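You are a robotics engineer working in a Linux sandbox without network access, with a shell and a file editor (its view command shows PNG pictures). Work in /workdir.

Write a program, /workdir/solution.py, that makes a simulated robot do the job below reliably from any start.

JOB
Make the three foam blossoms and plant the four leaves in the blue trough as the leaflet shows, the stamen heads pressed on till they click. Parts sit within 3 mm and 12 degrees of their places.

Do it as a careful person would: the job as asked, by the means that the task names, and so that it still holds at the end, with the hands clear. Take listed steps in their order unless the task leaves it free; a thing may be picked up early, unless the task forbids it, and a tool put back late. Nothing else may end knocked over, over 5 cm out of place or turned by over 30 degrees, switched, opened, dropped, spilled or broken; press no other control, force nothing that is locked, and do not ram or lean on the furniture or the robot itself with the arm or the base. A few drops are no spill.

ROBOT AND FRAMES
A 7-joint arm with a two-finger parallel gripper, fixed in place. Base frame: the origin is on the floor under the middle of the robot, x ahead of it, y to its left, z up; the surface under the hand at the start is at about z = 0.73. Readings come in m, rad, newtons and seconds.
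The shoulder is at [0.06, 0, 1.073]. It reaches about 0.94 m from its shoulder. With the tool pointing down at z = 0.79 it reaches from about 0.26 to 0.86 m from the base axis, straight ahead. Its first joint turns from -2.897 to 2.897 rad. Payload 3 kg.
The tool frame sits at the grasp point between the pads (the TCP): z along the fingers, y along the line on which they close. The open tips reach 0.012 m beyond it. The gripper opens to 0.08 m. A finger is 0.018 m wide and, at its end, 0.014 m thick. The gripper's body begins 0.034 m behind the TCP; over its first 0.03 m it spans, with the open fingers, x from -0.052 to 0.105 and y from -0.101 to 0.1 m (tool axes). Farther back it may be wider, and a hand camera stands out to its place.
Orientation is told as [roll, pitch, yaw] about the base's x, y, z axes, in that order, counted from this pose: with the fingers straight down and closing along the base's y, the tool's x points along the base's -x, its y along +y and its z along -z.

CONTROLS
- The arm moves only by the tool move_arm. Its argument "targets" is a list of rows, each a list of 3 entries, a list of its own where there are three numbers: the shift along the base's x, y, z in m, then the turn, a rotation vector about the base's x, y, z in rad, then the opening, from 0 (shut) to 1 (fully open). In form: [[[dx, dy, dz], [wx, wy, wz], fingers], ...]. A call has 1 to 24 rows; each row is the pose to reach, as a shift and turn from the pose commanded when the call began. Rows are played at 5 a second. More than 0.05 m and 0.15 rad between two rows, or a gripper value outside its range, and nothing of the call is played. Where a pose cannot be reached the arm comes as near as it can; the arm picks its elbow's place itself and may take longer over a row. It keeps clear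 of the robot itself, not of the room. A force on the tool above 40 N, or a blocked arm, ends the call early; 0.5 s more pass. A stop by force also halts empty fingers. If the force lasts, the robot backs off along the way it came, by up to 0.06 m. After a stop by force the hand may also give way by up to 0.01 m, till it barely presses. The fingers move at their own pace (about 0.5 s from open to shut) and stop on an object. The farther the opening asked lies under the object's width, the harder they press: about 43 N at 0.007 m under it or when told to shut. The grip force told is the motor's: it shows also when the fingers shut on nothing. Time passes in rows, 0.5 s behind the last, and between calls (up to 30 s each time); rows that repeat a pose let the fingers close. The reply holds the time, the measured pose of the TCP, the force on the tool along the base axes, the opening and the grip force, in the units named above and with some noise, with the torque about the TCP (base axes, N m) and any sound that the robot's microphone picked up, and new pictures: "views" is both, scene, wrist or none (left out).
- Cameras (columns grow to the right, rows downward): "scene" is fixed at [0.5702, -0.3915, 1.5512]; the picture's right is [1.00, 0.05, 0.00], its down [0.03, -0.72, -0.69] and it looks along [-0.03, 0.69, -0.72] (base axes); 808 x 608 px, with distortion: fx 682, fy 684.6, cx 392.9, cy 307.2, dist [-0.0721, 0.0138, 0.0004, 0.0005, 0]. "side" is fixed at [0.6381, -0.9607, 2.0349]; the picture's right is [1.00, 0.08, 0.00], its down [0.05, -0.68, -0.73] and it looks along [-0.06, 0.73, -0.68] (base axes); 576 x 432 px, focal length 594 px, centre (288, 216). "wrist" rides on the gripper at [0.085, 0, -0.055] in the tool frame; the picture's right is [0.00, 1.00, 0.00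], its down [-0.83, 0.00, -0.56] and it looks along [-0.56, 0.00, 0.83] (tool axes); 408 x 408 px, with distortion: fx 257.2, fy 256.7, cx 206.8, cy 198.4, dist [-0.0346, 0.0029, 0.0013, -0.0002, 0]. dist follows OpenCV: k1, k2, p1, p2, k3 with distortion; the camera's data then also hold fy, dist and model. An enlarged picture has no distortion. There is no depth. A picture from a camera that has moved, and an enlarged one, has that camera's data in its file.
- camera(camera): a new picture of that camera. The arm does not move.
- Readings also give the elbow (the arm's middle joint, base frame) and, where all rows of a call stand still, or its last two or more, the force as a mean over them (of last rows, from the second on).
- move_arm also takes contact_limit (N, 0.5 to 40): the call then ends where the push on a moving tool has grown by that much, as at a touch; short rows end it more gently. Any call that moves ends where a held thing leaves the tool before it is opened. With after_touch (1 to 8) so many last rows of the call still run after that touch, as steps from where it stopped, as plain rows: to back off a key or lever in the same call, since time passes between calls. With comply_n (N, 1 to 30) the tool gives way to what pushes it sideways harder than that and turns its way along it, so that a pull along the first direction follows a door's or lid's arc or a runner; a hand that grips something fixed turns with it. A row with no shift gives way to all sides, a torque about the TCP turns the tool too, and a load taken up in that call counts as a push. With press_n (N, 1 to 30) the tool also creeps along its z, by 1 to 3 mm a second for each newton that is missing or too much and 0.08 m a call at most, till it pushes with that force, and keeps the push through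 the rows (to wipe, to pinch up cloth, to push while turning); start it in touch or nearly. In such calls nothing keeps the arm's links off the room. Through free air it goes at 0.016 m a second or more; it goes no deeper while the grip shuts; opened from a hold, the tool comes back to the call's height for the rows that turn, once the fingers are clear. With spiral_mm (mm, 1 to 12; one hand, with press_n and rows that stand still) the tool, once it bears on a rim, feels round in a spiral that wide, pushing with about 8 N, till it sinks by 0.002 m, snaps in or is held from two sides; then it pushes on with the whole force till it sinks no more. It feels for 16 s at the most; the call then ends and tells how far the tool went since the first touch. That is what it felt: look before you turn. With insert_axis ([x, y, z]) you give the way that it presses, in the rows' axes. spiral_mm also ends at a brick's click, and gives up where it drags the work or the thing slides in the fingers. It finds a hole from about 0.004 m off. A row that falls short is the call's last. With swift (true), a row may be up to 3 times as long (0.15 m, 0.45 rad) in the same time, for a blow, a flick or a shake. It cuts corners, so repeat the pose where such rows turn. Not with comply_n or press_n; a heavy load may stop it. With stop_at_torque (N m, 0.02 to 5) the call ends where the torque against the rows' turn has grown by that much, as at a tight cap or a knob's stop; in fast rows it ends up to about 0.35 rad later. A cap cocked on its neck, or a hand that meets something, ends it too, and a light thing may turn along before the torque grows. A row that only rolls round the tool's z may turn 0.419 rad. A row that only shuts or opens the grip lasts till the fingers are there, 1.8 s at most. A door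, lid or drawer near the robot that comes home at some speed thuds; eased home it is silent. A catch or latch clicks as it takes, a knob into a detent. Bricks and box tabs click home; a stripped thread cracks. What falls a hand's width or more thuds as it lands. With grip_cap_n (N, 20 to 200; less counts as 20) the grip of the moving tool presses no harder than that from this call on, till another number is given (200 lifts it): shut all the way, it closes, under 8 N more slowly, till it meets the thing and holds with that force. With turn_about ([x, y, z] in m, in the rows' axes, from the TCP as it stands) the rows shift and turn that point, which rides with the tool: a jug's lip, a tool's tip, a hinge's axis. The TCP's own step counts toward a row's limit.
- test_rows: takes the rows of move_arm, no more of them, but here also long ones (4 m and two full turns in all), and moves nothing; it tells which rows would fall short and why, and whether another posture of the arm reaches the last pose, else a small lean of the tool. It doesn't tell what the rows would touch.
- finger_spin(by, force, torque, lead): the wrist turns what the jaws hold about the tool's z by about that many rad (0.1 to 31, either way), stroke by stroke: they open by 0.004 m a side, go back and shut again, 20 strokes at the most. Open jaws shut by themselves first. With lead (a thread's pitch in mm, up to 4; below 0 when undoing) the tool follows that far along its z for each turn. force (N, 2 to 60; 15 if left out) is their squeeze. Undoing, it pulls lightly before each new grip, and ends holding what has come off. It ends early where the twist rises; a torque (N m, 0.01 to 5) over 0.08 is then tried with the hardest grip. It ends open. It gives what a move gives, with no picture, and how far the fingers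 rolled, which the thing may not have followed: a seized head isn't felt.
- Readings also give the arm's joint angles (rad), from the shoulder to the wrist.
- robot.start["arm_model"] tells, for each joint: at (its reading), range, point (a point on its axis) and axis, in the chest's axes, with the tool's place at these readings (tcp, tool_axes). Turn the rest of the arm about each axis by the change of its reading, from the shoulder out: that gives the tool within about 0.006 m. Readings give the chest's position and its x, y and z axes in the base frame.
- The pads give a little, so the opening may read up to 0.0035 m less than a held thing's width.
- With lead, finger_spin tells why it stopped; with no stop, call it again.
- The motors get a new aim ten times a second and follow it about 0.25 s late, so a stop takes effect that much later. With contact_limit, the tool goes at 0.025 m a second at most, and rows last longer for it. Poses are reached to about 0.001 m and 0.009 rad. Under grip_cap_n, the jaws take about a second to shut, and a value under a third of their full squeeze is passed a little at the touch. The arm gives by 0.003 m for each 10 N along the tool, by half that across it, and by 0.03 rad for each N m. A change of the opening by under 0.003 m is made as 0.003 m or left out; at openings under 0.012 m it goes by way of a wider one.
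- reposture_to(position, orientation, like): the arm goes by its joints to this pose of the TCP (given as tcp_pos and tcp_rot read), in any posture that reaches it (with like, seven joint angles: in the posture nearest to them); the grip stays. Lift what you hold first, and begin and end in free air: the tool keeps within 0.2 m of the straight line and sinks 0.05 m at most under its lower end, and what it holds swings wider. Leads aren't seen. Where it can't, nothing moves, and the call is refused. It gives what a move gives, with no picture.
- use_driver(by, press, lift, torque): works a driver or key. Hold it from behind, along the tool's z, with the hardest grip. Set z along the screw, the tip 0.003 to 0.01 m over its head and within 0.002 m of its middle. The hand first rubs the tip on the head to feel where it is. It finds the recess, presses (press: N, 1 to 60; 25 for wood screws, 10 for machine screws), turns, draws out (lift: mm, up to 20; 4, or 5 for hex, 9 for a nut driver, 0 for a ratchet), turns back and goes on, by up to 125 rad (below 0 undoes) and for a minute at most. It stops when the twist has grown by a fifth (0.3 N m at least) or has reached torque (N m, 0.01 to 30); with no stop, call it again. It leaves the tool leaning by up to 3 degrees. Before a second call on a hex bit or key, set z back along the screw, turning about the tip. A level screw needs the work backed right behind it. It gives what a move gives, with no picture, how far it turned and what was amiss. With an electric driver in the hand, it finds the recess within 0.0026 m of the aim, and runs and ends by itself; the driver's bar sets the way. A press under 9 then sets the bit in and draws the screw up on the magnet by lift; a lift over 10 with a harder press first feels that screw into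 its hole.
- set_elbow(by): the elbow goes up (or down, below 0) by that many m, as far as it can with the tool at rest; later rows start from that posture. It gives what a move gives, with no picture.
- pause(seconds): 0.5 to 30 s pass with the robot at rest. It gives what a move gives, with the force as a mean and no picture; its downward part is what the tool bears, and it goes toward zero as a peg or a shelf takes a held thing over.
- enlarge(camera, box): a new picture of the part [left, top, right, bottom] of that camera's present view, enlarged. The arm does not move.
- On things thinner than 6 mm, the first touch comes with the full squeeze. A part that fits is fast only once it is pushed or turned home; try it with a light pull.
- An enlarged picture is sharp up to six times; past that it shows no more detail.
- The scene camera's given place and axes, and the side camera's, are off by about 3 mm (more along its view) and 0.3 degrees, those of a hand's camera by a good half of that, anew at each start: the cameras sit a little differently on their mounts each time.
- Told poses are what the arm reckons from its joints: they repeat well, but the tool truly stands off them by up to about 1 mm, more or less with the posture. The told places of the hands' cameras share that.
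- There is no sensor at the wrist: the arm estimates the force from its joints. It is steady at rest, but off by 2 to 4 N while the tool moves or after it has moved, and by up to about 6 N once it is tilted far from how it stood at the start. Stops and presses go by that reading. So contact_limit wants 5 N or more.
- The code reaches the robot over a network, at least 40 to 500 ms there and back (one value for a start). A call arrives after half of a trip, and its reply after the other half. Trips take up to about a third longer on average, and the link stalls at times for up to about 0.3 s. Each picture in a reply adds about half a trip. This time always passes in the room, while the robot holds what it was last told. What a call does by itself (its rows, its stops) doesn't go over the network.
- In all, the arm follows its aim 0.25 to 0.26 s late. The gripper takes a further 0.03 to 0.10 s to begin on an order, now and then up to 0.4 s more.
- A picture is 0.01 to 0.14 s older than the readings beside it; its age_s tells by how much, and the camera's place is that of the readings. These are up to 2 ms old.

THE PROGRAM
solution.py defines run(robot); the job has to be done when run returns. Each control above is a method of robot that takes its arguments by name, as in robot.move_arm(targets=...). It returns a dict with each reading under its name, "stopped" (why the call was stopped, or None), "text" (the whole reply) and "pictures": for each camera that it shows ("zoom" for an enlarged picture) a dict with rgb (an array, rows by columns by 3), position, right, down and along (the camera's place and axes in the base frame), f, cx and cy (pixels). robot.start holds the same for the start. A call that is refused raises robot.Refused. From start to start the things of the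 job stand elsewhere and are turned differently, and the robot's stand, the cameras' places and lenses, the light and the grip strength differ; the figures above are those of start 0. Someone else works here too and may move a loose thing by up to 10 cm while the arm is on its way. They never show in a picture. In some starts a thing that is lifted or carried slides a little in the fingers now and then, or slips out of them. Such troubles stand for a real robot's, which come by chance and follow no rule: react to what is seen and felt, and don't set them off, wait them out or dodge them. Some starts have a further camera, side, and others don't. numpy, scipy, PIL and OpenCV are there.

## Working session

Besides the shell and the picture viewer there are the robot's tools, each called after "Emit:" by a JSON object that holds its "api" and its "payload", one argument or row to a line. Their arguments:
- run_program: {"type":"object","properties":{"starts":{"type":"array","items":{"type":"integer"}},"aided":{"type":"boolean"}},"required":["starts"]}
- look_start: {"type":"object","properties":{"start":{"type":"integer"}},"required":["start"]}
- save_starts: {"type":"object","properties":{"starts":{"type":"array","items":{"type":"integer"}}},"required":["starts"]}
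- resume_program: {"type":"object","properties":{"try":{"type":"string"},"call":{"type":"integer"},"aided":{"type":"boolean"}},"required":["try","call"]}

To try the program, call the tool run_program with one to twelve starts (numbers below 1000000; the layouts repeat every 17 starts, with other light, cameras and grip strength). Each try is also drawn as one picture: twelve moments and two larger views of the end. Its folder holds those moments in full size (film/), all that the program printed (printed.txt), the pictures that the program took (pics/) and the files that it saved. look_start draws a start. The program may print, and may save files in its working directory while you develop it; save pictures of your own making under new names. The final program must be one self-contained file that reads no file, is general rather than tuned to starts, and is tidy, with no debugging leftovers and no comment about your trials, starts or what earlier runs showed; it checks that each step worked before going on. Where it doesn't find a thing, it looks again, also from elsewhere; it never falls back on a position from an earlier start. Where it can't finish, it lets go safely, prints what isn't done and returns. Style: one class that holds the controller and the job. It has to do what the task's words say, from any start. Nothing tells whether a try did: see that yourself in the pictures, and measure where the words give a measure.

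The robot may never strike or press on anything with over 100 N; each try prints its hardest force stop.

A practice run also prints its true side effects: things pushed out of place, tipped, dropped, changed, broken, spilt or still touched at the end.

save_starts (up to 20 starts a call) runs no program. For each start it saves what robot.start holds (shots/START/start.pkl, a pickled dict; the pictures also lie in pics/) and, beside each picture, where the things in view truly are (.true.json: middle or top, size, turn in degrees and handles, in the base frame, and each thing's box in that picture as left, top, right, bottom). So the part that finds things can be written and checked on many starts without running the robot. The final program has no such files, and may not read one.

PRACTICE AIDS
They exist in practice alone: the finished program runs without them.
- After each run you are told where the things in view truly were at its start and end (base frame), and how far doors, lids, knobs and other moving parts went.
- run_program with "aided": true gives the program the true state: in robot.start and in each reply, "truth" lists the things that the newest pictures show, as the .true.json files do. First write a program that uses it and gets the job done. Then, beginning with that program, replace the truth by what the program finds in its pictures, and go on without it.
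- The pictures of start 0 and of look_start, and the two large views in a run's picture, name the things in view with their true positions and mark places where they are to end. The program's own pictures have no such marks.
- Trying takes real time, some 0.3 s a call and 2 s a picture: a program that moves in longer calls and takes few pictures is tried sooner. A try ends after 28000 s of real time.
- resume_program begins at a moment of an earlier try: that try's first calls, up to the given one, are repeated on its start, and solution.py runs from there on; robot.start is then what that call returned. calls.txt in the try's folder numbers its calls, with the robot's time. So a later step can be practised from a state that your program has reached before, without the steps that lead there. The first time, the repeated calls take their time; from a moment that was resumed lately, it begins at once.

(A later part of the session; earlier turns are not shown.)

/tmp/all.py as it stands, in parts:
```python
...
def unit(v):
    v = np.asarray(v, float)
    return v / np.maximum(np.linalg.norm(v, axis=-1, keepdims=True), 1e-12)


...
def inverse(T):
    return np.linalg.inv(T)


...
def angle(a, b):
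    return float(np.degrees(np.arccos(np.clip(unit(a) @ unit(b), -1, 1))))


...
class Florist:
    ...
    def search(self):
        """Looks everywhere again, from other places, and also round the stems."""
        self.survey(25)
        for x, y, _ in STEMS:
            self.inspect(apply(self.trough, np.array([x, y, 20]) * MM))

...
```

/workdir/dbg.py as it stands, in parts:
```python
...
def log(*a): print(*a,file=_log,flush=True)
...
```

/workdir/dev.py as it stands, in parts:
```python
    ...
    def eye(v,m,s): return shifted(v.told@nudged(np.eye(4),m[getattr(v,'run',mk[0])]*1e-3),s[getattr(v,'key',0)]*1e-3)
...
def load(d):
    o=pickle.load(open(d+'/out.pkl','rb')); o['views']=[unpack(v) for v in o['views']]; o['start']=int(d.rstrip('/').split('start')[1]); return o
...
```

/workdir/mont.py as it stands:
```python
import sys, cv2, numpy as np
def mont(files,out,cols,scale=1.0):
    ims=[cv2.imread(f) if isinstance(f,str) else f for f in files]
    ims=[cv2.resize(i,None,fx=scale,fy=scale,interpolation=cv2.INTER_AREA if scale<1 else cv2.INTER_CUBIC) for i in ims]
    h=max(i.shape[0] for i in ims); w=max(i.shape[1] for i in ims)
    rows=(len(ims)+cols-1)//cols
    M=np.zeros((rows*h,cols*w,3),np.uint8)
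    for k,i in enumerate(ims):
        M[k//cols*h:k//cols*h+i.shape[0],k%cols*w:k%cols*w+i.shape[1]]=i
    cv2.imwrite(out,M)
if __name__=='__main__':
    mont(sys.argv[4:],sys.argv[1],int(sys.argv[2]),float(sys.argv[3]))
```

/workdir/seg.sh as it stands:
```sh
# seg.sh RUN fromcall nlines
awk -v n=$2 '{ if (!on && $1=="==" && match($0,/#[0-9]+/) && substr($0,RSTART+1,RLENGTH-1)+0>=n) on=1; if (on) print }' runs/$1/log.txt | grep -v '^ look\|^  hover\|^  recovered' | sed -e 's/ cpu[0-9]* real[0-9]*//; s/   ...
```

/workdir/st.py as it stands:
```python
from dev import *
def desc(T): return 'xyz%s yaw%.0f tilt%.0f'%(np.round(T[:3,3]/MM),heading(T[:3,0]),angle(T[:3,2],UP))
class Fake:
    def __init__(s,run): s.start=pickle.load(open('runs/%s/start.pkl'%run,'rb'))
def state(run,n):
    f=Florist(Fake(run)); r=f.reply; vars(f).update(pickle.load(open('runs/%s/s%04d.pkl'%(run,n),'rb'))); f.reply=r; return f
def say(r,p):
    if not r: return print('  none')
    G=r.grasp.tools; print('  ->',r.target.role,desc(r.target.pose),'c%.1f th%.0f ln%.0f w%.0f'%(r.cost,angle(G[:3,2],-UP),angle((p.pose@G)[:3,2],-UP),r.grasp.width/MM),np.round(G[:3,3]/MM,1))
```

```bash
cd /workdir; export OMP_NUM_THREADS=1 OPENBLAS_NUM_THREADS=1; (timeout 500 python tw.py 039_start32 900 1520 > /tmp/tw32.txt &  timeout 500 python tw.py 039_start51 900 1520 > /tmp/tw51b.txt; wait); paste <(cat /tmp/tw32.txt | cut -c1-36) <(cat /tmp/tw51.txt /tmp/tw51b.txt| awk '$1>560' | cut -c1-36) | head -70
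```

```text
912       |   0  |      |      	570    1  |      |      |      
921       |   1  |   1  |      	571    2  |  -1  |      |      
948       |      |   2  |  -4  	576       |      |      |  -3  
959       |      |   2  |  -4  	577       |      |      |  -3  
965   -1  |  -0  |      |      	582       |      |   2  |      
971       |  -0  |   2  |      	583       |      |   2  |  -2  
975       |      |   2  |  -4  	588       |  -1  |      |      
998   -1  |  -0  |      |      	589    2  |  -1  |   2  |      
1009   -1  |  -0  |      |      	595    1  |      |      |      
1015   -1  |  -0  |      |      	596    1  |  -1  |      |      
1038   -1  |  -0  |      |      	619    1  |  -1  |      |      
1049   -1  |  -0  |      |      	629    1  |  -1  |      |      
1070       |      |  11  |  -4? 	651       |      |   3  |  -2  
1081       |      |  13  |  -4  	663       |      |   2  |  -2  
1103       |  -0  |      |      	696       |      |   2  |  -2  
1106       |      |  12  |  -4  	707       |      |   2  |  -3  
1138       |  -0  |  12  |      	713    2  |  -1  |   2  |      
1195       |      |      |  -4  	719       |  -0  |   2  |  -2  
1206       |      |      |  -4? 	725       |      |   2  |  -3  
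1216       |      |      |  -5  	749       |  -0  |   1  |  -2  
1219       |      |      |  -5  	763    2  |  -1  |   1  |      
1220       |      |  12  |  -4  	774    2  |  -1  |   1? |      
1229       |      |      |  -4  	786    2  |  -1  |   ?  |      
1230       |      |  12  |  -4  	814       |   1  |   3  |      
1236   -1  |  -1  |      |      	826       |  -0  |   2  |      
1242       |  -0  |  12  |      	866   15  |      |   2  |      
1246       |      |  12  |  -4  	873    3  |      |      |  -3  
1277   -2  |      |      |      	879       |   0  |      |  -3  
1288   -2  |  -0  |      |      	900   -1? |      |      |      
1369   -1  |   2  |      |      	900   -1? |      |      |      
1382   -1  |  -0  |      |      	901   -1  |      |   2? |      
1460   -1  |  -0  |      |      	909    1? |      |   1? |      
1472       |  -1  |  10  |  -5  	930       |  -1  |   2  |      
1490       |      |      |  -4  	931    2? |  -1  |   3  |  -2? 
1491       |      |  10  |  -4  	941       |  -0  |   2  |      
1496       |      |  12  |      	942    3? |   0  |   3  |  -2? 
1497       |   0  |  12  |  -5  	959       |      |      |  -1? 
1502       |      |  12  |      	960       |   ?  |      |  -1  
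1503       |      |  12  |  -4  	965       |      |      |  -1? 
1508       |  -1  |      |      	971       | -26? |      |      
1509       |  -1  |  12  |      	991       |   0? |      |      
1514   -1  |      |      |      	997    2  |  -0  |      |   ?  
1515   -1  |   1  |  13  |      	1003    2  |      |      |  -3  
1520       |      |  12  |      	1009       |  -0? |      |  -2  
	1033       |  -0  |      |      
	1043       |  -0  |      |      
	1063       |  -0  |   2  |      
	1084       |  -0? |      |      
	1085       |   0? |   9  |      
	1091       |   0? |      |      
	1096       |   0  |   9  |      
	1114  -31  |  -0  |   9  |      
	1143       |      |   9? |      
	1144       |      |   8  |  -3  
	1148       |      |   8  |      
	1153       |      |   9  |  -3  
	1159    3  |   0  |      |      
	1163       |   1  |   9  |      
	1169    2  |      |   9  |  -3  
	1185       |      |   9  |      
	1191       |      |   8  |      
	1196       |      |   9  |      
	1202       |      |   8  |      
	1325       |  -0  |   9  |  -3  
	1337    2  |  -0  |   9  |      
	1395    1  |   0  |      |      
	1487       |      |   8  |      
	1505       |      |      |  -3  
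	1506       |      |   8  |  -3  
	1511       |      |   9  |      
```

```bash
cd /workdir; sh seg.sh 039_start32 950 26; echo; sh seg.sh 039_start51 983 22; ls runs/039_start32/pics | awk -F_ '$1>=965 && $1<=1072' | tr '\n' ' '
```

```text
== small petal layer of blossom 2 #952 ln29 w50.7 g0.0 F[0.7 2.1 -0.6]
 plan 2.7s xyz[48.8 -89.2 -40. ] yaw5.8 tilt0.0 -> rest xyz[-270. -0. -38.8] yaw180.0 tilt0.0 c17.7 G [0.4 -5. 21. ] th35 ln35 w41
 stop 964  2: the held thing left the tool
 held moved1.3 [-8.7 -1.3 20.5] xyz[50.1 -88.9 4. ] yaw6.2 tilt0.8 fit0.91 n1 sq0.10 d132 #968 ln35 w34.3 g2.4 F[1.3 0.9 -1.2]
 held moved0.4 [-8.9 -1.3 20.5] xyz[-0. 21.7 97. ] yaw72.4 tilt0.7 fit0.87 n1 sq0.10 d133 #973 ln35 w34.3 g3.1 F[1.6 1.9 0.4]
 slack [-0.1 0. 0. ] fit0.96
 held moved0.3 [-8.7 -1.3 20.5] xyz[-0.2 22.1 84.9] yaw72.0 tilt0.6 fit0.87 n1 sq0.10 d134 #980 ln36 w34.3 g3.0 F[0.9 2.4 0.5]
 lower True #981 ln36 w34.3 g2.9 F[0.8 2.4 -0.2]
 slack [-0. -0. 0.1] fit0.93
 SITS d0.6 a0.4/0.2 xyz[-0.6 21.8 73.2] yaw-0.2 tilt0.4 fit0.95 n6 d135
== small petal layer of blossom 3 #985 ln36 w46.0 g0.2 F[-1. 2.9 -0.9]
 plan 0.5s xyz[-29.2 -106. -40. ] yaw47.0 tilt0.0 -> home xyz[95. 22. 58.3] yaw72.0 tilt0.0 c2.3 G [0.4 -1.9 21.1] th20 ln20 w38
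 held moved5.4 [-7.6 -0.3 23.1] xyz[-26.6 -103.9 2.1] yaw47.8 tilt5.1 fit0.82 n8 sq0.06 d136 #1000 ln20 w33.5 g1.8 F[0.9 0.7 -0.8]
 held moved0.3 [-7.6 -0.4 23. ] xyz[95.4 21.6 79. ] yaw0.0 tilt0.9 fit0.84 n1 sq0.06 d137 #1005 ln22 w33.5 g2.2 F[0.7 0.3 0.4]
 slack [0.1 -0. 0.1] fit0.98
 stop 1011  5: the held thing left the tool
 !! study_held the small petal layer is not in the fingers | #1012 ln23 w32.8 g0.0 F[1.5 1.8 0.2] fit0.84 n1 sq0.06 d138
survey {'calyx': 0, 'leaf': 1, 'large': 0, 'medium': 0, 'head': 3, 'small': 0} clues 0
== small petal layer of blossom 3 #1053 ln34 w60.1 g0.0 F[1. 0.4 1.2]
survey {'calyx': 0, 'leaf': 0, 'large': 0, 'medium': 0, 'head': 3, 'small': 0} clues 1
 plan 0.6s xyz[95. 22.3 55.9] yaw-10.9 tilt0.2 -> home xyz[95. 22. 58.3] yaw0.0 tilt0.0 c0.3 G [0. 0. 19.] th0 ln0 w38
 stop 1145  3: the held thing left the tool
 held moved2.0 [-0.4 -0.3 20.5] xyz[96. 21.2 99.6] yaw-12.9 tilt2.3 fit0.78 n1 sq0.08 d170 #1149 ln0 w33.1 g2.9 F[1.5 1.6 0.2]
 held moved0.1 [-0.4 -0.2 20.5] xyz[95.5 22.3 79.7] yaw-0.3 tilt0.2 fit0.80 n35 sq0.07 d171 #1152 ln3 w33.1 g2.8 F[2.4 1.6 -0.9]
 slack [0.2 0.1 0.1] fit1.00
 held moved0.1 [-0.5 -0.2 20.5] xyz[96. 22.1 66.1] yaw0.4 tilt0.4 fit0.79 n35 sq0.07 d172 #1158 ln2 w33.1 g3.2 F[-0.1 1.3 -0.8]

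== small petal layer of blossom 2 #983 ln21 w49.8 g0.0 F[-1.8 2.5 -0.7]
 plan 0.4s xyz[-31.8 -95.7 -40. ] yaw41.3 tilt0.0 -> home xyz[0. 22. 76.3] yaw0.0 tilt0.0 c3.5 G [-2.2 -1.7 20.9] th28 ln28 w38
 !! study_held the small petal layer is not in the fingers | #998 ln29 w34.8 g0.1 F[0. 4.1 0.5] fit0.94 n1 d137
== small petal layer of blossom 2 #1003 ln34 w59.7 g0.0 F[-1. 4.7 -0.6]
 plan 0.5s xyz[59.7 -97.8 -40. ] yaw27.8 tilt0.0 -> home xyz[0. 22. 76.3] yaw0.0 tilt0.0 c2.1 G [-1.6 -2.2 19.4] th27 ln27 w38
 stop 1014  2: the held thing left the tool
 held moved5.1 [-10.2 1. 21.4] xyz[60.8 -100. 1.2] yaw30.2 tilt4.3 fit0.84 n8 sq0.09 d139 #1018 ln27 w32.8 g2.9 F[-0.2 2.8 0.8]
 held moved0.8 [-9.9 1. 21.3] xyz[0.9 22.6 98.1] yaw-0.4 tilt1.8 fit0.84 n1 sq0.09 d140 #1023 ln31 w32.8 g3.0 F[-1.2 2.5 1.2]
 slack [-0.1 0.3 -0.1] fit0.98
 held moved0.3 [-10. 1. 21.3] xyz[0.2 22.3 84.7] yaw0.0 tilt0.4 fit0.84 n1 sq0.09 d141 #1030 ln30 w32.8 g3.0 F[-0.4 2.5 1.6]
 lower True #1031 ln30 w32.5 g2.0 F[-1.3 2.5 -1.6]
 slack [0. 0.2 0. ] fit0.95
 SITS d0.1 a0.5/2.9 xyz[-0.1 22. 73.3] yaw-2.9 tilt0.5 fit0.96 n6 d142
== small petal layer of blossom 3 #1035 ln30 w50.5 g0.1 F[-0.2 2.2 0.8]
 plan 0.5s xyz[-28.1 -98. -40. ] yaw39.7 tilt0.0 -> home xyz[95. 22. 58.3] yaw72.0 tilt0.0 c3.5 G [0.4 -1.9 21.1] th20 ln20 w38
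 !! study_held the small petal layer is not in the fingers | #1046 ln20 w32.8 g0.1 F[-3. 1.5 0.4] fit0.91 n1 d143
== small petal layer of blossom 3 #1053 ln34 w60.7 g0.1 F[0. 3.5 -0.8]
 plan 4.0s xyz[-25. -93.5 -39.8] yaw-35.2 tilt0.4 -> rest xyz[-270. -119.9 -38.8] yaw-60.0 tilt0.0 c16.6 G [2. -4.5 17.2] th25 ln26 w40
 stop 1072  3: the held thing left the tool
 held moved1.6 [-3.9 1.2 18.3] xyz[-24.7 -94.4 3.8] yaw-34.7 tilt0.4 fit0.90 n1 sq0.10 d147 #1076 ln26 w33.5 g2.3 F[1.2 4.2 0.2]
 held moved0.1 [-4. 1.2 18.3] xyz[94.9 21.8 79.3] yaw-72.1 tilt0.3 fit0.92 n1 sq0.11 d148 #1081 ln26 w33.5 g2.5 F[0.2 2. -1. ]
 slack [0.1 -0. 0.1] fit0.83
1004_zoom.json 1004_zoom.png 1008_zoom.json 1008_zoom.png 1009_zoom.json 1009_zoom.png 1014_zoom.json 1014_zoom.png 1015_zoom.json 1015_zoom.png 1023_zoom.json 1023_zoom.png 1032_zoom.json 1032_zoom.png 1037_zoom.json 1037_zoom.png 1038_zoom.json 1038_zoom.png 1044_zoom.json 1044_zoom.png 1048_zoom.json 1048_zoom.png 1049_zoom.json 1049_zoom.png 1055_zoom.json 1055_zoom.png 1064_zoom.json 1064_zoom.png 1069_zoom.json 1069_zoom.png 1070_zoom.json 1070_zoom.png 965_zoom.json 965_zoom.png 970_zoom.json 970_zoom.png 971_zoom.json 971_zoom.png 974_zoom.json 974_zoom.png 975_zoom.json 975_zoom.png 983_zoom.json 983_zoom.png 992_zoom.json 992_zoom.png 997_zoom.json 997_zoom.png 998_zoom.json 998_zoom.png 
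```

```bash
cd /workdir; sh ev.sh 039_start47; sh seg.sh 039_start47 1412 44
```

```text
039_start47 V le4#97:Ss,Ss,Rr,Ss,Hh= + le2#365:Ss,Ss,H[is not in the fi]V,Rr,STs,Ss,Ssmsms,Ss,Hh= le1#849:....0.8/3/6 ca1#882:Rh= + +... + + +... + + +... + sm2#1319:Hhmh=0.2/0/7 +..0.3/0/7. he1#1412:Hh(bad 1.6 a0.3/0),Hh(bad 4.1 a0.2/0),Hhmh(bad 4.8 a0.3/0),VV GAVE UP no sta END 16 #1856 t
== stamen head of blossom 1 #1412 ln17 w50.2 g0.1 F[2. 0.9 0.8]
 plan 0.6s xyz[251.1 -10.6 -33.5] yaw-51.6 tilt83.1 -> home xyz[-96.3 36.8 64.1] yaw157.3 tilt0.0 c4.2 G [6.2 3.6 17.8] th90 ln7 w17
 held moved9.7 [-17. -1.8 12.1] xyz[250.5 -12.4 6.7] yaw-25.6 tilt61.6 fit0.60 n35 d206 #1439 ln7 w15.8 g17.7 F[1.8 -1.4 -0.6]
 held moved8.0 [-15.8 3.2 13.8] xyz[-93.1 32.8 80.7] yaw155.8 tilt12.5 fit0.63 n35 d207 #1445 ln69 w15.8 g17.9 F[2.6 -0.9 0. ]
 held moved9.8 [-21.1 1.2 9.9] xyz[-101.1 39.4 76.4] yaw139.7 tilt14.0 fit0.60 n35 d208 #1450 ln66 w15.8 g18.0 F[3.3 -1.8 0.4]
 held moved6.9 [-21.7 2.5 6. ] xyz[-98.7 34.9 78.9] yaw154.0 tilt12.8 fit0.64 n35 d209 #1455 ln78 w15.8 g17.2 F[2.3 -1.8 0.4]
 held moved11.6 [-18.7 0.8 11.5] xyz[266.9 -133. -25.7] yaw57.9 tilt61.3 fit0.65 n35 d210 #1461 ln8 w15.8 g17.4 F[1.1 -1.5 -0.9]
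 held moved11.3 [-14.9 -0.2 17.1] xyz[-89.6 38.5 81.5] yaw156.3 tilt21.7 fit0.58 n35 d211 #1467 ln67 w15.8 g17.7 F[2.9 -2. 0.8]
 held moved3.3 [-14.9 1.9 17. ] xyz[-95.7 34.5 79.2] yaw155.3 tilt5.3 fit0.60 n35 d212 #1472 ln46 w15.8 g17.7 F[2.2 -0.8 2.2]
 slack [0.2 -0.3 0.1] fit0.97
 lower True #1476 ln46 w15.8 g18.0 F[1.3 0. 0.3]
 slack [0.3 -0.3 -0.1] fit0.96
 slack [0. -0.1 0. ] fit1.00
 !! sits badly d1.6 a0.3/0.3 xyz[-95.8 36.5 64. ] yaw157.0 tilt0.3 fit0.40 n2 d213
== stamen head of blossom 1 #1489 ln17 w25.1 g0.1 F[1.7 -0.7 0.2]
 plan 0.5s xyz[271. -5.2 -33.9] yaw107.6 tilt84.1 -> home xyz[-96.3 36.8 64.1] yaw37.3 tilt0.0 c3.9 G [-5.5 4.6 17.8] th90 ln6 w17
 held moved2.8 [-19.9 -0. 7.9] xyz[268.5 -6. 10.7] yaw107.0 tilt83.9 fit0.67 n35 d223 #1537 ln6 w16.5 g19.7 F[2.6 -0.9 -1.1]
 held moved24.6 [-13.5 -0.2 21.5] xyz[-82.2 36.4 86.6] yaw47.3 tilt45.4 fit0.58 n35 d224 #1543 ln90 w16.5 g19.6 F[1.4 -2. 6.1]
 held moved2.6 [-12.3 -0.9 22.9] xyz[-93.8 36. 79.8] yaw16.9 tilt3.2 fit0.63 n35 d225 #1548 ln45 w16.5 g19.6 F[1.3 -2.1 0.1]
 held moved1.8 [-13. -1.1 22. ] xyz[-98.4 37.2 79.1] yaw15.5 tilt2.0 fit0.64 n35 d226 #1551 ln42 w16.5 g20.2 F[2.5 -2.1 0.9]
 slack [0.1 -0.3 0.1] fit0.93
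 lower True #1558 ln44 w16.2 g17.9 F[5.6 -2.9 5.5]
 slack [-0.1 -0.3 0.2] fit0.97
 slack [0.1 -0.3 -0.3] fit1.00
 !! sits badly d4.1 a0.2/0.4 xyz[-95.2 36.8 66.5] yaw17.7 tilt0.2 fit0.39 n2 d227
== stamen head of blossom 1 #1573 ln17 w25.1 g0.2 F[1.6 -0.6 0.1]
 plan 0.5s xyz[418.2 -123.7 -40.4] yaw47.8 tilt81.4 -> home xyz[-96.3 36.8 64.1] yaw-62.7 tilt0.0 c3.3 G [6.2 -7.4 20.8] th40 ln42 w17
 held moved1.6 [6.4 -0.6 21.7] xyz[419. -123.8 5.4] yaw51.2 tilt84.2 fit0.71 n5 d242 #1654 ln42 w16.5 g18.2 F[2.2 -1.9 0.7]
 held moved0.5 [6.5 -0.7 21.9] xyz[-96.1 37.3 79.6] yaw-102.4 tilt1.3 fit0.74 n32 d243 #1662 ln43 w16.5 g18.1 F[2.5 -0.5 -0.1]
 slack [0.4 -0.2 -0.1] fit0.98
 stop 1668  5: touch
 held moved1.2 [7.3 -0.4 21.8] xyz[-96.1 36.3 78.2] yaw-102.9 tilt1.3 fit0.71 n8 d244 #1670 ln44 w15.8 g21.0 F[3.3 -0.8 -0.8]
 lower False #1670 ln44 w15.8 g21.0 F[3.3 -0.8 -0.8]
 held moved0.3 [7.3 -0.2 21.9] xyz[-96.1 37.1 79.7] yaw-102.1 tilt0.5 fit0.74 n1 d245 #1673 ln45 w15.8 g20.8 F[3.1 -0.3 -0.2]
 slack [0.3 -0.2 0.1] fit0.99
 stop 1680  2: touch
 lower True #1680 ln45 w15.8 g20.8 F[3.5 -0.4 1.3]
 slack [0.2 0. 0. ] fit0.99
 slack [0. -0. -0.2] fit0.93
 !! sits badly d4.8 a0.3/0.3 xyz[-96.4 36.5 67.3] yaw-103.0 tilt0.3 fit0.30 n2 d246
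== stamen head of blossom 1 #1693 ln23 w25.1 g0.0 F[1.3 0.1 -0.6]
survey {'calyx': 0, 'leaf': 0, 'large': 0, 'medium': 0, 'head': 0, 'small': 0} clues 1
survey {'calyx': 0, 'leaf': 0, 'large': 0, 'medium': 0, 'head': 0, 'small': 0} clues 0
GAVE UP no stamen head was found
```

```bash
cd /workdir; R=runs/039_start47; python mont.py v/a.png 4 0.6 $R/d206.jpg $R/d207.jpg $R/d210.jpg $R/d212.jpg $R/d213.jpg $R/d223.jpg $R/d226.jpg $R/d227.jpg; python -c "
import cv2; print(cv2.imread('v/a.png').shape)"; ls $R | grep -v '^[ds][0-9]'
```

```text
(490, 980, 3)
calls.txt
film
film.png
log.txt
pics
printed.txt
solution.py
start.pkl
```

View /workdir/v/a.png

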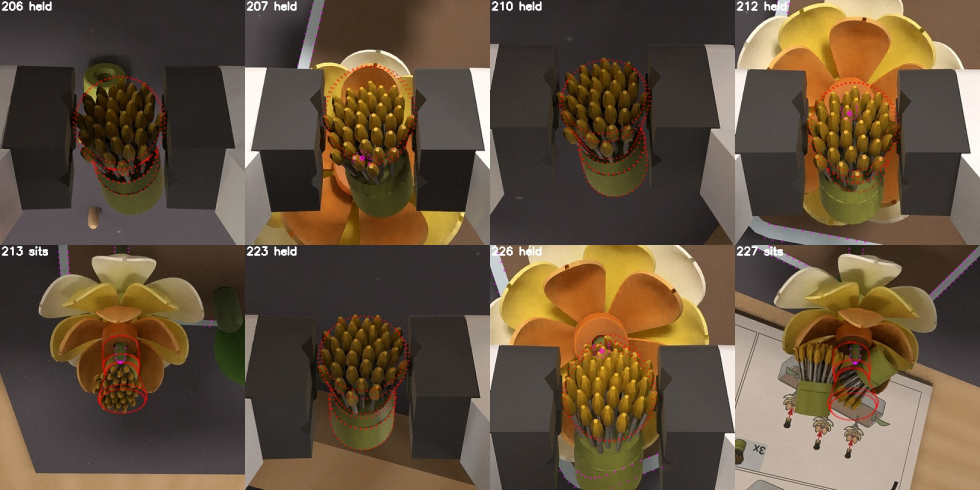

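```bash
cd /workdir; cat src/c_view.py src/i_search.py
```

```text
# ---------------------------------------------------------------- pictures

def make_view(picture):
    """A picture as a pinhole view, with its colours in Lab."""
    rgb = np.ascontiguousarray(picture["rgb"])
    focal = np.array([picture["f"], picture.get("fy", picture["f"])], float)
    centre = np.array([picture["cx"], picture["cy"]], float) - 0.5
    if "dist" in picture:
        matrix = np.array([[focal[0], 0, centre[0]], [0, focal[1], centre[1]], [0, 0, 1]])
        maps = cv2.initUndistortRectifyMap(matrix, np.array(picture["dist"], float), None, matrix,
                                           rgb.shape[1::-1], cv2.CV_32FC1)
        rgb = cv2.remap(rgb, *maps, cv2.INTER_CUBIC, borderMode=cv2.BORDER_REPLICATE)
    axes = Rotation.from_matrix(np.column_stack([picture[k] for k in ("right", "down", "along")])).as_matrix()
    told = pose(picture["position"], axes)
    lab = cv2.cvtColor(cv2.GaussianBlur(rgb.astype(np.float32) / 255, (0, 0), 0.7), cv2.COLOR_RGB2Lab)
    return Record(rgb=rgb, lab=lab, focal=focal, centre=centre, told=told, eye=told, size=np.array(rgb.shape[1::-1]),
                  screens=[], depth=np.full(rgb.shape[:2], 9, np.float32))


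def pixels(view, points, eye=None):
    eye = view.eye if eye is None else eye
    local = (np.asarray(points, float) - eye[:3, 3]) @ eye[:3, :3]
    return local[..., :2] / np.maximum(local[..., 2:], 1e-3) * view.focal + view.centre


def rays(view, uv):
    flat = (np.asarray(uv, float) - view.centre) / view.focal
    return unit(np.concatenate([flat, np.ones_like(flat[..., :1])], -1) @ view.eye[:3, :3].T)


def at_height(view, uv, z):
    ray = rays(view, uv)
    return view.eye[:3, 3] + ray * (z - view.eye[2, 3]) / np.minimum(ray[..., 2:], -1e-3)


def sample(image, uv):
    flat = np.asarray(uv, np.float32).reshape(-1, 2)
    padded = np.resize(flat, (len(flat) // 512 + 1, 512, 2))
    values = cv2.remap(image, padded, None, cv2.INTER_LINEAR, borderMode=cv2.BORDER_REPLICATE)
    return values.reshape(-1, *image.shape[2:])[:len(flat)].reshape(*np.shape(uv)[:-1], *image.shape[2:])


def in_picture(view, uv, margin=2):
    return np.all((uv >= margin) & (uv <= view.size - 1 - margin), -1)


def in_sight(view, points):
    """Whether each point lies in the picture, with no known part and no screen (a pose and boxes) before it."""
    uv = pixels(view, points)
    seen = in_picture(view, uv) & (sample(view.depth, uv) > np.linalg.norm(points - view.eye[:3, 3], axis=-1))
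    for T, solids in view.screens:
        seen &= ~screened(apply(inverse(T), view.eye[:3, 3]), apply(inverse(T), points), solids)
    return seen


def silhouette(view, model, T):
    mask = np.zeros(view.rgb.shape[:2], np.uint8)
    uv = np.clip(pixels(view, apply(T, model.vertices)), -2000, 3000)
    for triangle in np.round(uv[model.faces] * 8).astype(np.int32):
        cv2.fillConvexPoly(mask, triangle, 1, shift=3)
    return mask


def behind(view, parts):
    """The view, told which of these parts shows at each pixel (from 1 on) and how far it is."""
    image = np.full((*view.rgb.shape[:2], 2), (9, 0), np.float32)
    corners = [apply(part.pose, MODELS[part.kind].vertices)[MODELS[part.kind].faces] for part in parts]
    owner = np.repeat(np.arange(len(parts)) + 1.0, [len(each) for each in corners])
    corners = np.concatenate([np.zeros((0, 3, 3))] + corners)
    uv, far = np.clip(pixels(view, corners), -2000, 3000), np.linalg.norm(corners - view.eye[:3, 3], axis=2).max(1)
    shown = np.flatnonzero(in_picture(view, uv, -20).any(1))
    for k in shown[np.argsort(-far[shown])]:
        cv2.fillConvexPoly(image, np.round(uv[k] * 8).astype(np.int32), (far[k], owner[k]), shift=3)
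    return Record(**{**vars(view), "depth": cv2.erode(image[..., 0], np.ones((9, 9))), "owner": image[..., 1].astype(int)})


def contour(view, model, T):
    """The model's sample points that show as edges: their numbers, pixels and normals in the picture."""
    eye = apply(inverse(T), view.eye[:3, 3])
    corners = model.vertices[model.faces] - eye
    facing = np.sum(model.normals * corners[:, 0], 1) < 0
    index = np.flatnonzero(model.sharp | (facing[model.beside[:, 0]] != facing[model.beside[:, 1]]))
    points = apply(T, model.points[index])
    uv, keep = pixels(view, points), in_sight(view, points)
    index, uv = index[keep], uv[keep]
    sight = model.points[index] - eye
    walls = np.cross(corners, np.roll(corners, 1, 1))
    volume = np.sum(walls[:, 0] * corners[:, 1], 1)
    weights = np.einsum("pk,fck->cpf", sight, walls / np.where(np.abs(volume) < 1e-18, 1e-18, volume)[:, None, None],
                        optimize=True)
    nearer = 1 + 0.5 * MM / np.linalg.norm(sight, axis=1, keepdims=True)
    hidden = np.any((weights.min(0) > 1e-4) & (weights.sum(0) > nearer), 1)
    index, uv = index[~hidden], uv[~hidden]
    along = unit(pixels(view, apply(T, model.points[index] + model.tangents[index] * 1e-4)) - uv)
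    return index, uv, np.column_stack([along[:, 1], -along[:, 0]])


def nearest_edges(view, uv, normals, reach):
    """How far along each normal the best colour edge lies (pixels), and how strong it is."""
    reach = int(np.ceil(reach))
    steps = np.arange(-reach - 2, reach + 3)
    line = uv[:, None] + steps[None, :, None] * normals[:, None]
    side = normals[:, None, ::-1] * [1.2, -1.2]
    colours = (sample(view.lab, line - side) + sample(view.lab, line) + sample(view.lab, line + side)) / 3
    slope = np.linalg.norm((colours[:, 2:] - colours[:, :-2]) * [0.7, 1, 1], axis=2)
    middle = slope[:, 1:-1]
    peaks = (middle >= slope[:, :-2]) & (middle >= slope[:, 2:])
    merit = peaks * np.sqrt(middle) * np.exp(-0.5 * (steps[2:-2] / (0.6 * reach)) ** 2)
    best, rows = merit.argmax(1), np.arange(len(uv))
    before, peak, after = slope[rows, best], slope[rows, best + 1], slope[rows, best + 2]
    fraction = 0.5 * (before - after) / np.minimum(before - 2 * peak + after, -1e-6)
    return best - reach + np.clip(fraction, -0.5, 0.5), peak * peaks[rows, best]


# ---------------------------------------------------------------- finding parts, however they lie

COLOURS = dict(calyx="green", leaf="green", large="white", medium="yellow", head="yellow", small="orange")
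SOCKETS = cKDTree(np.array(HOLES + RACK_HOLES) * MM)
SYMMETRY = dict(calyx=72, large=72, medium=72, small=72, leaf=360, head=1)


def make_part(kind, T, sure, merit=0.0):
    return Record(kind=kind, pose=T, sure=sure, merit=merit)


def part_points(part, T=None):
    return apply(part.pose if T is None else T, MODELS[part.kind].hull)


def middle_of(part):
    return apply(part.pose, MODELS[part.kind].middle)


def over_trough(part):
    return box_gap(middle_of(part) * [1, 1, 0], TROUGH) <= 0


def grain_at(view, point):
    """The width of a pixel at the point."""
    return np.linalg.norm(point - view.eye[:3, 3]) / view.focal[0]


def opened(mask, radius):
    return cv2.morphologyEx(mask.astype(np.uint8), cv2.MORPH_OPEN, disc(radius)) > 0


def grown(mask, radius):
    return cv2.dilate(mask.astype(np.uint8), disc(radius)) > 0


def colour_patches(view, mask, grain):
    """Where the mask clearly has the colour of one or another kind of part."""
    red, blue = tints(view).transpose(2, 0, 1)
    green, pale = (red < -0.12) & (blue < -0.2), blue > -0.58
    patches = dict(green=(green, 1), white=(~green & (blue > -0.7) & (view.rgb[..., 1] > 90), 7),
                   yellow=(~green & ~pale & (red < 0.35), 2.5), orange=(~pale & (red >= 0.33), 3.5))
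    return {colour: opened(mask & patch, radius * MM / grain) for colour, (patch, radius) in patches.items()}


def all_orientations(kind):
    count = 110
    height, round_about = 1 - 2 * np.arange(count) / (count - 0.99), 2.39996 * np.arange(count)
    tips = np.column_stack([np.cos(round_about), np.sin(round_about), 0 * height]) * np.arccos(height)[:, None]
    spins = np.linspace(0, SYMMETRY[kind], SYMMETRY[kind] // 20 + 1, endpoint=False)
    return (np.array([turn(tip) for tip in tips])[:, None] @ np.array([spin(a) for a in spins])).reshape(-1, 4, 4)


def settle(model, poses, shadows, scale):
    """One step that draws each pose into the shadows' room and out to their outlines, and its cost before that."""
    points, every = carried(poses, model.hull), np.arange(len(poses))[:, None]
    spots, pulls, weights = [], [], []
    for view, way_in, outline, grain in ((each.view, each.way_in, each.outline, each.grain) for each in shadows):
        uv = pixels(view, points).astype(np.float32)
        nearest = (np.sum(uv ** 2, 2)[:, None] - 2 * outline @ uv.transpose(0, 2, 1)).argmin(2)
        way_out = outline - uv[every, nearest]
        way_out *= np.maximum(0, 1 - 1.2 * MM / (grain * np.linalg.norm(way_out, axis=2, keepdims=True) + 1e-9))
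        for spot, way in ((points, sample(way_in, uv)), (points[every, nearest], way_out)):
            spots.append(spot)
            pulls.append(way @ view.eye[:3, :2].T * grain)
            weights.append(np.full(spot.shape[1], (2 if spot is points else 1) / spot.shape[1] / len(shadows)))
    gaps = np.where(SOCKETS.query(points[..., :2])[0] < 5 * MM, 1, room_gap(points))
    spots = np.hstack(spots + [points[every, gaps.argmin(1)[:, None]]])
    pulls = np.hstack(pulls + [-gaps.min(1)[:, None, None] * UP])
    weights = np.concatenate(weights + [[0.1]])
    length, middles = np.linalg.norm(pulls, axis=2), carried(poses, model.middle[None])
    rows = np.concatenate([unit(pulls), np.cross(spots - middles, unit(pulls)) / 0.015], 2)
    trust = (rows * (weights / (1 + (length / scale) ** 2) ** 2)[..., None]).transpose(0, 2, 1)
    step = np.linalg.solve(trust @ rows + 0.015 * np.eye(6), trust @ length[..., None])[..., 0]
    moved = poses.copy()
    moved[:, :3, :3] = Rotation.from_rotvec(step[:, 3:] / 0.015).as_matrix() @ poses[:, :3, :3]
    moved[:, :3, 3] = middles[:, 0] + step[:, :3] - moved[:, :3, :3] @ model.middle
    return moved, np.minimum(length, scale) @ weights / scale


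def tilt_and_twist(kind, A, B):
    """The angles between two poses of a part, leaving out turns that make no difference."""
    between = inverse(A) @ B
    twist = np.degrees(np.arctan2(between[1, 0] - between[0, 1], between[0, 0] + between[1, 1]))
    return angle(A[:3, 2], B[:3, 2]), abs(wrapped(twist, SYMMETRY[kind]))


def likely_poses(kind, poses, shadows):
    """The few different poses, reached from the given ones, that match the shadows best."""
    for count, scale in zip(np.geomspace(len(poses), 120, 14).astype(int), np.geomspace(0.01, 0.002, 14)):
        poses, cost = settle(MODELS[kind], poses[:count], shadows, scale)
        poses, cost = poses[cost.argsort()], np.sort(cost)
    chosen = []
    for T in poses[cost < 1.4 * cost[0] + 0.08]:
        if len(chosen) < 8 and all(max(tilt_and_twist(kind, T, S)) > 15 or distance(T, S) > 0.006 for S in chosen):
            chosen.append(T)
    return chosen


def shadow(sight, blob):
    """The sight with a blob, points on its outline, and the way into the room from each pixel."""
    way_in = distance_transform_edt(~sight.room, return_distances=False, return_indices=True) - np.indices(blob.shape)
    way_in[:, [0, -1]], way_in[:, :, [0, -1]] = 0, 0
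    outline = np.argwhere(blob & grown(~blob, 1))[:, ::-1].astype(np.float32)
    return Record(**vars(sight), blob=blob, outline=spread_out(outline, 50),
                  way_in=np.dstack(way_in[::-1]).astype(np.float32))


def head_sense(T, view):
    """Above nil if the head's top is the redder end, as its anthers are."""
    red = tints(view)[..., 0]
    foot, top = [sample(red, pixels(view, apply(T, [(x * MM, y * MM, z * MM) for x in (-3, 0, 3) for y in (-3, 0, 3)])))
                 for z in (4, 21)]
    return float(np.clip(np.median(top) - np.median(foot), -0.15, 0.15))


def judged(kind, fit, shadows):
    """The fit as a part, with how much of the blobs it explains (mm squared) and whether it can be trusted."""
    covered = spilt = sense = 0.0
    for each in shadows:
        area = silhouette(each.view, MODELS[kind], fit.pose) * (each.grain / MM) ** 2 / len(shadows)
        covered, spilt = covered + area[each.blob].sum(), spilt + area[~each.room].sum()
        sense += 1.5 * head_sense(fit.pose, each.view) / len(shadows) if kind == "head" else 0
    sense += 0.05 * fit.pose[2, 2] * (kind in LAYERS)
    return make_part(kind, fit.pose, spilt < 0.25 * covered and fit.fit > 0.62,
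                     (covered - 1.5 * spilt) * (0.2 + fit.fit + sense))


def blobs_of(mask, grain):
    """The mask's separate patches, without specks, the largest first."""
    mask = opened(mask, 0.8 * MM / grain)
    _, labels, stats, _ = cv2.connectedComponentsWithStats(grown(mask, 3 * MM / grain).astype(np.uint8))
    blobs = [(labels == k) & mask for k in np.argsort(-stats[1:, 4]) + 1]
    return [blob for blob in blobs if blob.sum() * (grain / MM) ** 2 > 90]


def coloured_blobs(sight, colour):
    """The blobs not yet explained that hold this colour, less what has another."""
    foreign = np.any([patch for other, patch in sight.patches.items() if other != colour], 0) & ~sight.patches[colour]
    blobs = blobs_of(sight.left & ~grown(foreign, 1.5 * MM / sight.grain), sight.grain)
    return [blob for blob in blobs if np.sum(blob & sight.patches[colour]) * (sight.grain / MM) ** 2 > 35]


def blob_heights(colour, blob, sights):
    """Where a blob of the last sight may lie: on what is under it, or where the others show the same colour."""
    view, uv = sights[-1].view, np.argwhere(blob)[::5, ::-1]
    on_soil = support_height(at_height(view, uv.mean(0), 0.008)) == 0
    heights = np.r_[0.008 + (0 if on_soil else MAT[2, 1]), np.arange(-0.04, 0.09, 0.004)]
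    shares = np.zeros(len(heights))
    for sight in sights[:-1]:
        alike = np.pad(grown(sight.left & sight.patches[colour], 2 * MM / sight.grain)[1:-1, 1:-1], 1).astype(np.float32)
        shares += [sample(alike, pixels(sight.view, at_height(view, uv, z))).mean() for z in heights]
    best = shares.argmax()
    return heights[[0, best]] if shares[best] > shares[0] + 0.15 and abs(heights[best] - heights[0]) > 0.01 else heights[:1]


def explain(colour, blob, height, sights, random):
    """The part of that colour which best explains a blob of the last sight, and what the others show there."""
    view, uv = sights[-1].view, np.argwhere(blob)[:, ::-1]
    spots = at_height(view, uv, height)
    point, kinds = spots.mean(0), [kind for kind in COLOURS if COLOURS[kind] == colour]
    if np.any(grown(blob, 2) & sights[-1].cut) and np.abs(uv - view.centre).max(1).min() > view.size[0] / 6:
        return make_part(kinds[-1], pose(point - MODELS[kinds[-1]].middle), False)
    shadows = [shadow(sights[-1], blob)]
    for sight in sights[:-1]:
        there = np.zeros_like(blob)
        there[tuple(np.clip(pixels(sight.view, spots), 0, sight.view.size - 1).astype(int).T[::-1])] = True
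        same = [other for other in coloured_blobs(sight, colour) if np.any(other & grown(there, 4 * MM / sight.grain))]
        if same:
            shadows.append(shadow(sight, np.any(same, 0)))
    parts = []
    for kind in kinds:
        poses = all_orientations(kind)
        poses = np.resize(poses, (max(600, len(poses)), 4, 4))
        aside = (random.choice(spots, len(poses)) - point) * random.random((len(poses), 1)) ** 2
        poses[:, :3, 3] = point + aside - poses[:, :3, :3] @ MODELS[kind].hull.mean(0)
        for T in likely_poses(kind, poses, shadows):
            fit = refine(MODELS[kind], T, [each.view for each in shadows], shift=1.5 * len(shadows), tilt=8, twist=8)
            parts.append(judged(kind, fit, shadows))
    return max(parts, key=lambda part: part.merit)


def make_sight(view, known):
    """A view sorted into what is left to explain, its colours, and the room within which a part may lie.
    Where a known part is, only another colour tells of something in front of it."""
    view, grain = behind(view, known), grain_at(view, at_height(view, view.centre, MAT[2, 1]))
    mask, blind = foreground(view)
    shown = np.array([""] + [COLOURS.get(part.kind, "green") for part in known])[view.owner]
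    strange = [patch & ~grown(shown == colour, 2 * MM / grain) for colour, patch in colour_patches(view, mask, grain).items()]
    blind |= grown(view.owner > 0, 1.5 * MM / grain) & ~np.any(strange, 0)
    mask = opened(mask & ~blind, 0.7 * MM / grain)
    room = blind | mask | ~grown(~grown(mask, 3 * MM / grain), 3 * MM / grain)
    cut = np.pad(hand_mask(view)[1:-1, 1:-1], 1, constant_values=True)
    return Record(view=view, grain=grain, left=mask, room=room, cut=cut, patches=colour_patches(view, mask, grain))


def parts_in(views, known, random):
    """The parts, other than the known ones, that the last view shows."""
    sights, parts = [make_sight(view, known) for view in views], []
    last = sights[-1]
    for _ in range(20):
        blobs = [(colour, blob) for colour in last.patches for blob in coloured_blobs(last, colour)]
        if not blobs:
            break
        colour, blob = max(blobs, key=lambda entry: entry[1].sum())
        part = max((explain(colour, blob, height, sights, random) for height in blob_heights(colour, blob, sights)),
                   key=lambda part: (part.sure, part.merit))
        parts.append(part)
        for sight in sights if part.sure else []:
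            sight.left &= ~grown(silhouette(sight.view, MODELS[part.kind], part.pose), 2.5 * MM / sight.grain)
        if np.sum(last.left & blob) > 0.85 * blob.sum():
            last.left &= ~blob
    return parts


def merged(old, new):
    """Both lists of parts, without the doubtful ones that another part accounts for."""
    parts = []
    for part in sorted(new + old, key=lambda part: (not part.sure, -part.merit)):
        alike = [other for other in parts if COLOURS[other.kind] == COLOURS[part.kind]]
        if all(np.linalg.norm((part_points(other) - middle_of(part))[:, :2], axis=1).min() > 0.012 if not part.sure else
               np.linalg.norm(middle_of(other) - middle_of(part)) > 0.009 for other in alike):
            parts.append(part)
    return parts
```

```bash
cd /workdir; sed -n 1,142p src/a_geom.py
```

```text
"""Builds the foam blossom kit: leaves, calyxes, petal layers and stamen heads, in the leaflet's order."""
import re
from contextlib import suppress
from types import SimpleNamespace as Record

import cv2
import numpy as np
from scipy.ndimage import distance_transform_edt
from scipy.spatial import cKDTree
from scipy.spatial.transform import Rotation

MM = 0.001
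UP = np.array([0.0, 0.0, 1.0])


# ---------------------------------------------------------------- poses (4 x 4 matrices)

def unit(v):
    v = np.asarray(v, float)
    return v / np.maximum(np.linalg.norm(v, axis=-1, keepdims=True), 1e-12)


def pose(position=(0, 0, 0), axes=np.eye(3)):
    T = np.eye(4)
    T[:3, :3], T[:3, 3] = axes, position
    return T


def turn(vector):
    return pose(axes=cv2.Rodrigues(np.asarray(vector, float))[0])


def spin(degrees):
    return turn(UP * np.radians(degrees))


def shifted(T, shift):
    return pose(shift) @ T


def nudged(T, step, pivot=(0, 0, 0)):
    """T shifted by step[:3] and turned by step[3:6], in the outer frame, about a pivot of its own."""
    return pose(apply(T, pivot) + step[:3], turn(step[3:6])[:3, :3] @ T[:3, :3]) @ inverse(pose(pivot))


def inverse(T):
    return np.linalg.inv(T)


def apply(T, points):
    return np.asarray(points, float) @ T[:3, :3].T + T[:3, 3]


def rotation_between(A, B):
    return Rotation.from_matrix(B[:3, :3] @ A[:3, :3].T).as_rotvec()


def distance(A, B):
    return float(np.linalg.norm(A[:3, 3] - B[:3, 3]))


def angle(a, b):
    return float(np.degrees(np.arccos(np.clip(unit(a) @ unit(b), -1, 1))))


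def heading(v):
    return float(np.degrees(np.arctan2(v[1], v[0])))


def bearing(degrees):
    return np.array([np.cos(np.radians(degrees)), np.sin(np.radians(degrees)), 0.0])


def levelled(T, height):
    """T set upright at that height."""
    return pose(np.r_[T[:2, 3], height]) @ spin(heading(T[:3, 0]))


def wrapped(degrees, period=360.0):
    return (degrees + period / 2) % period - period / 2


def frame(z, x):
    """Axes with the given z, and x as near to the given one as can be."""
    z = unit(z)
    y = unit(np.cross(z, x))
    return np.column_stack([np.cross(y, z), y, z])


# ---------------------------------------------------------------- meshes (built in mm)

def grid_faces(rows, columns, closed):
    i, j = np.meshgrid(np.arange(rows - 1), np.arange(columns - (not closed)), indexing="ij")
    a, b = (i * columns + j).ravel(), (i * columns + (j + 1) % columns).ravel()
    return np.concatenate([np.column_stack([a, b, b + columns]), np.column_stack([a, b + columns, a + columns])])


def surface(points, closed=False):
    points = np.asarray(points, float)
    return points.reshape(-1, 3), grid_faces(*points.shape[:2], closed)


def lathe(profile, at=(0, 0), sides=20):
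    """The solid of revolution of (radius, height) pairs."""
    a = np.linspace(0, 2 * np.pi, sides, endpoint=False)
    rings = [np.column_stack([at[0] + max(r, 0.01) * np.cos(a), at[1] + max(r, 0.01) * np.sin(a), z + 0 * a])
             for r, z in profile]
    return surface(rings, closed=True)


def spread_out(points, count):
    """So many of the points, as far apart as may be."""
    chosen, apart = [], np.linalg.norm(points - points.mean(0), axis=1) + 1
    for _ in range(count):
        chosen.append(points[apart.argmax()])
        apart = np.minimum(apart, np.linalg.norm(points - chosen[-1], axis=1))
    return np.array(chosen)


def mesh(pieces, spacing, crease=35):
    """Joins pieces, and lays sample points along all edges that could show as a contour."""
    starts = np.cumsum([0] + [len(v) for v, _ in pieces])
    vertices = np.concatenate([v for v, _ in pieces]) * MM
    faces = np.concatenate([f + s for (_, f), s in zip(pieces, starts)])
    corners = vertices[faces]
    normals = unit(np.cross(corners[:, 1] - corners[:, 0], corners[:, 2] - corners[:, 0]) * 1e9)
    sides = {}
    for index, face in enumerate(faces):
        for k in range(3):
            sides.setdefault(tuple(sorted((face[k], face[k - 1]))), []).append(index)
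    ends, beside = np.array(list(sides)), np.array([(f[0], f[-1]) for f in sides.values()])
    bend = np.sum(normals[beside[:, 0]] * normals[beside[:, 1]], 1)
    sharp = (beside[:, 0] == beside[:, 1]) | (bend < np.cos(np.radians(crease)))
    length = np.linalg.norm(vertices[ends[:, 1]] - vertices[ends[:, 0]], axis=1) / MM
    count = np.ceil(length / spacing).astype(int) * (length > 0.1) * (sharp | (bend < 0.99999))
    edge = np.repeat(np.arange(len(ends)), count)
    share = np.concatenate([(np.arange(n) + 0.5) / n for n in count if n])[:, None]
    first, second = vertices[ends[edge, 0]], vertices[ends[edge, 1]]
    points = first + (second - first) * share
    return Record(vertices=vertices, faces=faces, normals=normals, points=points, tangents=unit(second - first),
                  beside=beside[edge], sharp=sharp[edge], hull=spread_out(points, 120),
                  middle=(vertices.min(0) + vertices.max(0)) / 2)
```

```bash
cd /workdir; export OMP_NUM_THREADS=1 OPENBLAS_NUM_THREADS=1; cat > hd3.py <<'E'
from st import *
import re
def picks(pattern='runs/03[79]_*'):
    out=[]
    for run in sorted(glob.glob(pattern)):
        head=False; cur=None
        for l in open(run+'/log.txt'):
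            if l.startswith('=='): head='stamen' in l; cur=None
            elif l.startswith(' review'): cur=None
            elif head and l.startswith(' plan'):
                cur=Record(run=run[5:],th=int(re.search(r'th(\d+)',l)[1]),role=re.search(r'-> (\w+)',l)[1],pics=[],end='',G=np.array(re.search(r'G \[(.*?)\]',l)[1].split(),float)); out.append(cur)
            elif cur and 'held moved' in l: cur.pics.append((re.search(r' (d\d+) ',l)[1],float(re.search(r'fit([\d.]+)',l)[1]),float(re.search(r'moved([\d.]+)',l)[1]),float(re.search(r' w([\d.]+)',l)[1])))
            elif cur and 'SITS' in l: cur.end+='='
            elif cur and 'snap' in l: cur.end+='!'
            elif cur and 'sits badly' in l: cur.end+='BAD'
            elif cur and 'lower False' in l: cur.end+='m'
            elif cur and 'hover' in l and '!!' not in l: cur.end+=l.split()[1][0]
            elif cur and '!!' in l: cur.end+='E'
    return out
if __name__=='__main__':
    rows=[]
    for p in picks():
        if not p.pics: continue
        d,Ts=pickle.load(open('runs/%s/%s.pkl'%(p.run,p.pics[0][0]),'rb')); v=Record(**d)
        H=inverse(v.tool)@Ts[0]; s=unit(Ts[0][:3,3]-v.eye[:3,3]); a=angle(-s,Ts[0][:3,2])
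        rows.append((round(a/5)*5,p.th,p.run[2]+p.run[9:],p.end,' '.join('%.0f'%(100*f)+('(%.0f)'%m if m>1.5 else '') for _,f,m,w in p.pics),p.pics[0][3]))
    for r in sorted(rows): print(*r)
E
python hd3.py | awk '{printf "%s | ", $0; if (NR%2==0) print ""}'
```

```text
20 90 947 hBAD 60(10) 63(8) 60(10) 64(7) 65(12) 58(11) 60(3) 15.8 | 25 80 721 h=! 62(2) 66 16.5 | 
25 90 947 hBAD 67(3) 58(25) 63(3) 64(2) 16.5 | 25 90 952 r 64 68 16.5 | 
30 90 731 h=! 63 62 16.6 | 30 90 928 h=! 69 64 16.5 | 
30 90 951 r 72(4) 70 16.5 | 30 90 952 h=! 64 64 16.5 | 
40 100 721 r 64(2) 63 16.5 | 40 100 723 r 72 72 16.3 | 
40 100 732 r 64 65 16.4 | 40 100 932 r 65(3) 66 16.0 | 
50 110 724 r 75 72 16.0 | 60 90 932 r 68(3) 69 25.4 | 
65 78 727 r 72(4) 74 25.3 | 65 86 722 r 72 71 25.1 | 
80 40 720 h=! 68(2) 74(3) 77 16.3 | 85 40 721 h=! 74 72 16.5 | 
85 40 724 h=! 73 71 16.3 | 85 40 932 h=! 63 68 16.4 | 
85 40 946 h=! 73(3) 62 16.6 | 85 40 951 h=! 76(2) 71 16.5 | 
85 40 951 h=! 77 77 16.5 | 85 78 727 r 73 75 25.0 | 
85 81 951 r 77 75 25.0 | 90 40 720 h=! 76(4) 74 16.3 | 
90 40 726 h=! 70(2) 72 16.4 | 90 40 947 hmhBAD 71(2) 74 71 74 16.5 | 
90 40 950 h=! 66(2) 73 16.2 | 90 50 722 h=! 70 72 16.3 | 
90 50 731 h=! 68(2) 70 16.3 | 90 50 932 h=! 69(3) 73 16.4 | 
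90 50 946 h=! 71(2) 71 16.4 | 90 50 953 h=! 80(4) 76 16.5 | 
90 79 951 r 83 81 25.3 | 95 50 723 h=! 71(2) 73 16.6 | 
95 50 727 h=! 75(2) 77 16.6 | 95 50 732 h=! 71 77 16.4 | 
95 50 942 h=! 73(2) 77 16.4 | 95 50 952 h=! 71(4) 65 16.5 | 
100 60 723 h=! 73(3) 81 16.3 | 100 60 723 h=! 74(3) 75 16.3 | 
100 60 731 h=! 70(3) 72 16.3 | 100 60 928 h=! 69(2) 80 16.5 | 
100 60 936 h=! 72(2) 71 16.6 | 100 60 951 h=! 72 83 16.5 | 
100 89 732 r 77(2) 71(3) 75(5) 75(6) 71 25.4 | 105 60 720 h=! 80(2) 85 16.3 | 
105 60 722 h=! 72 75 16.4 | 105 60 724 h=! 77 83 16.3 | 
105 60 726 h=! 75(4) 71 16.4 | 105 60 727 h=! 79 85 16.3 | 
105 60 732 h=! 72 79 16.4 | 105 60 732 h=! 76 79 16.4 | 
105 60 936 h=! 72 75 16.4 | 105 60 942 h=! 70(2) 78 16.4 | 
105 60 950 h=! 77 81 16.5 | 105 60 952 h=! 81(2) 81 16.5 | 
105 60 953 h=! 75 80 16.5 | 110 70 726 h=! 75 79 16.8 | 
115 70 721 h=! 76 80 16.3 | 115 70 722 h=! 75(2) 73 16.5 | 
115 70 724 h=! 78 80 16.3 | 115 70 727 h=! 79 84 16.3 | 
115 70 932 h=! 75(2) 79 16.4 | 115 70 936 h=! 74 74 16.4 | 
115 70 936 r 69 75 16.4 | 115 70 936 r 71 73 16.4 | 
115 70 936 r 72(2) 75 16.4 | 115 70 942 h=! 74(2) 83 16.4 | 
115 70 946 h=! 71 84 16.0 | 115 70 950 h=! 76 83 16.2 | 
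115 70 953 h=! 82 81 16.2 | 120 70 953 r 77(2) 81 16.5 | 
125 80 731 r 75 71 73 16.3 | 125 80 928 h=! 77 78 16.5 | 
```

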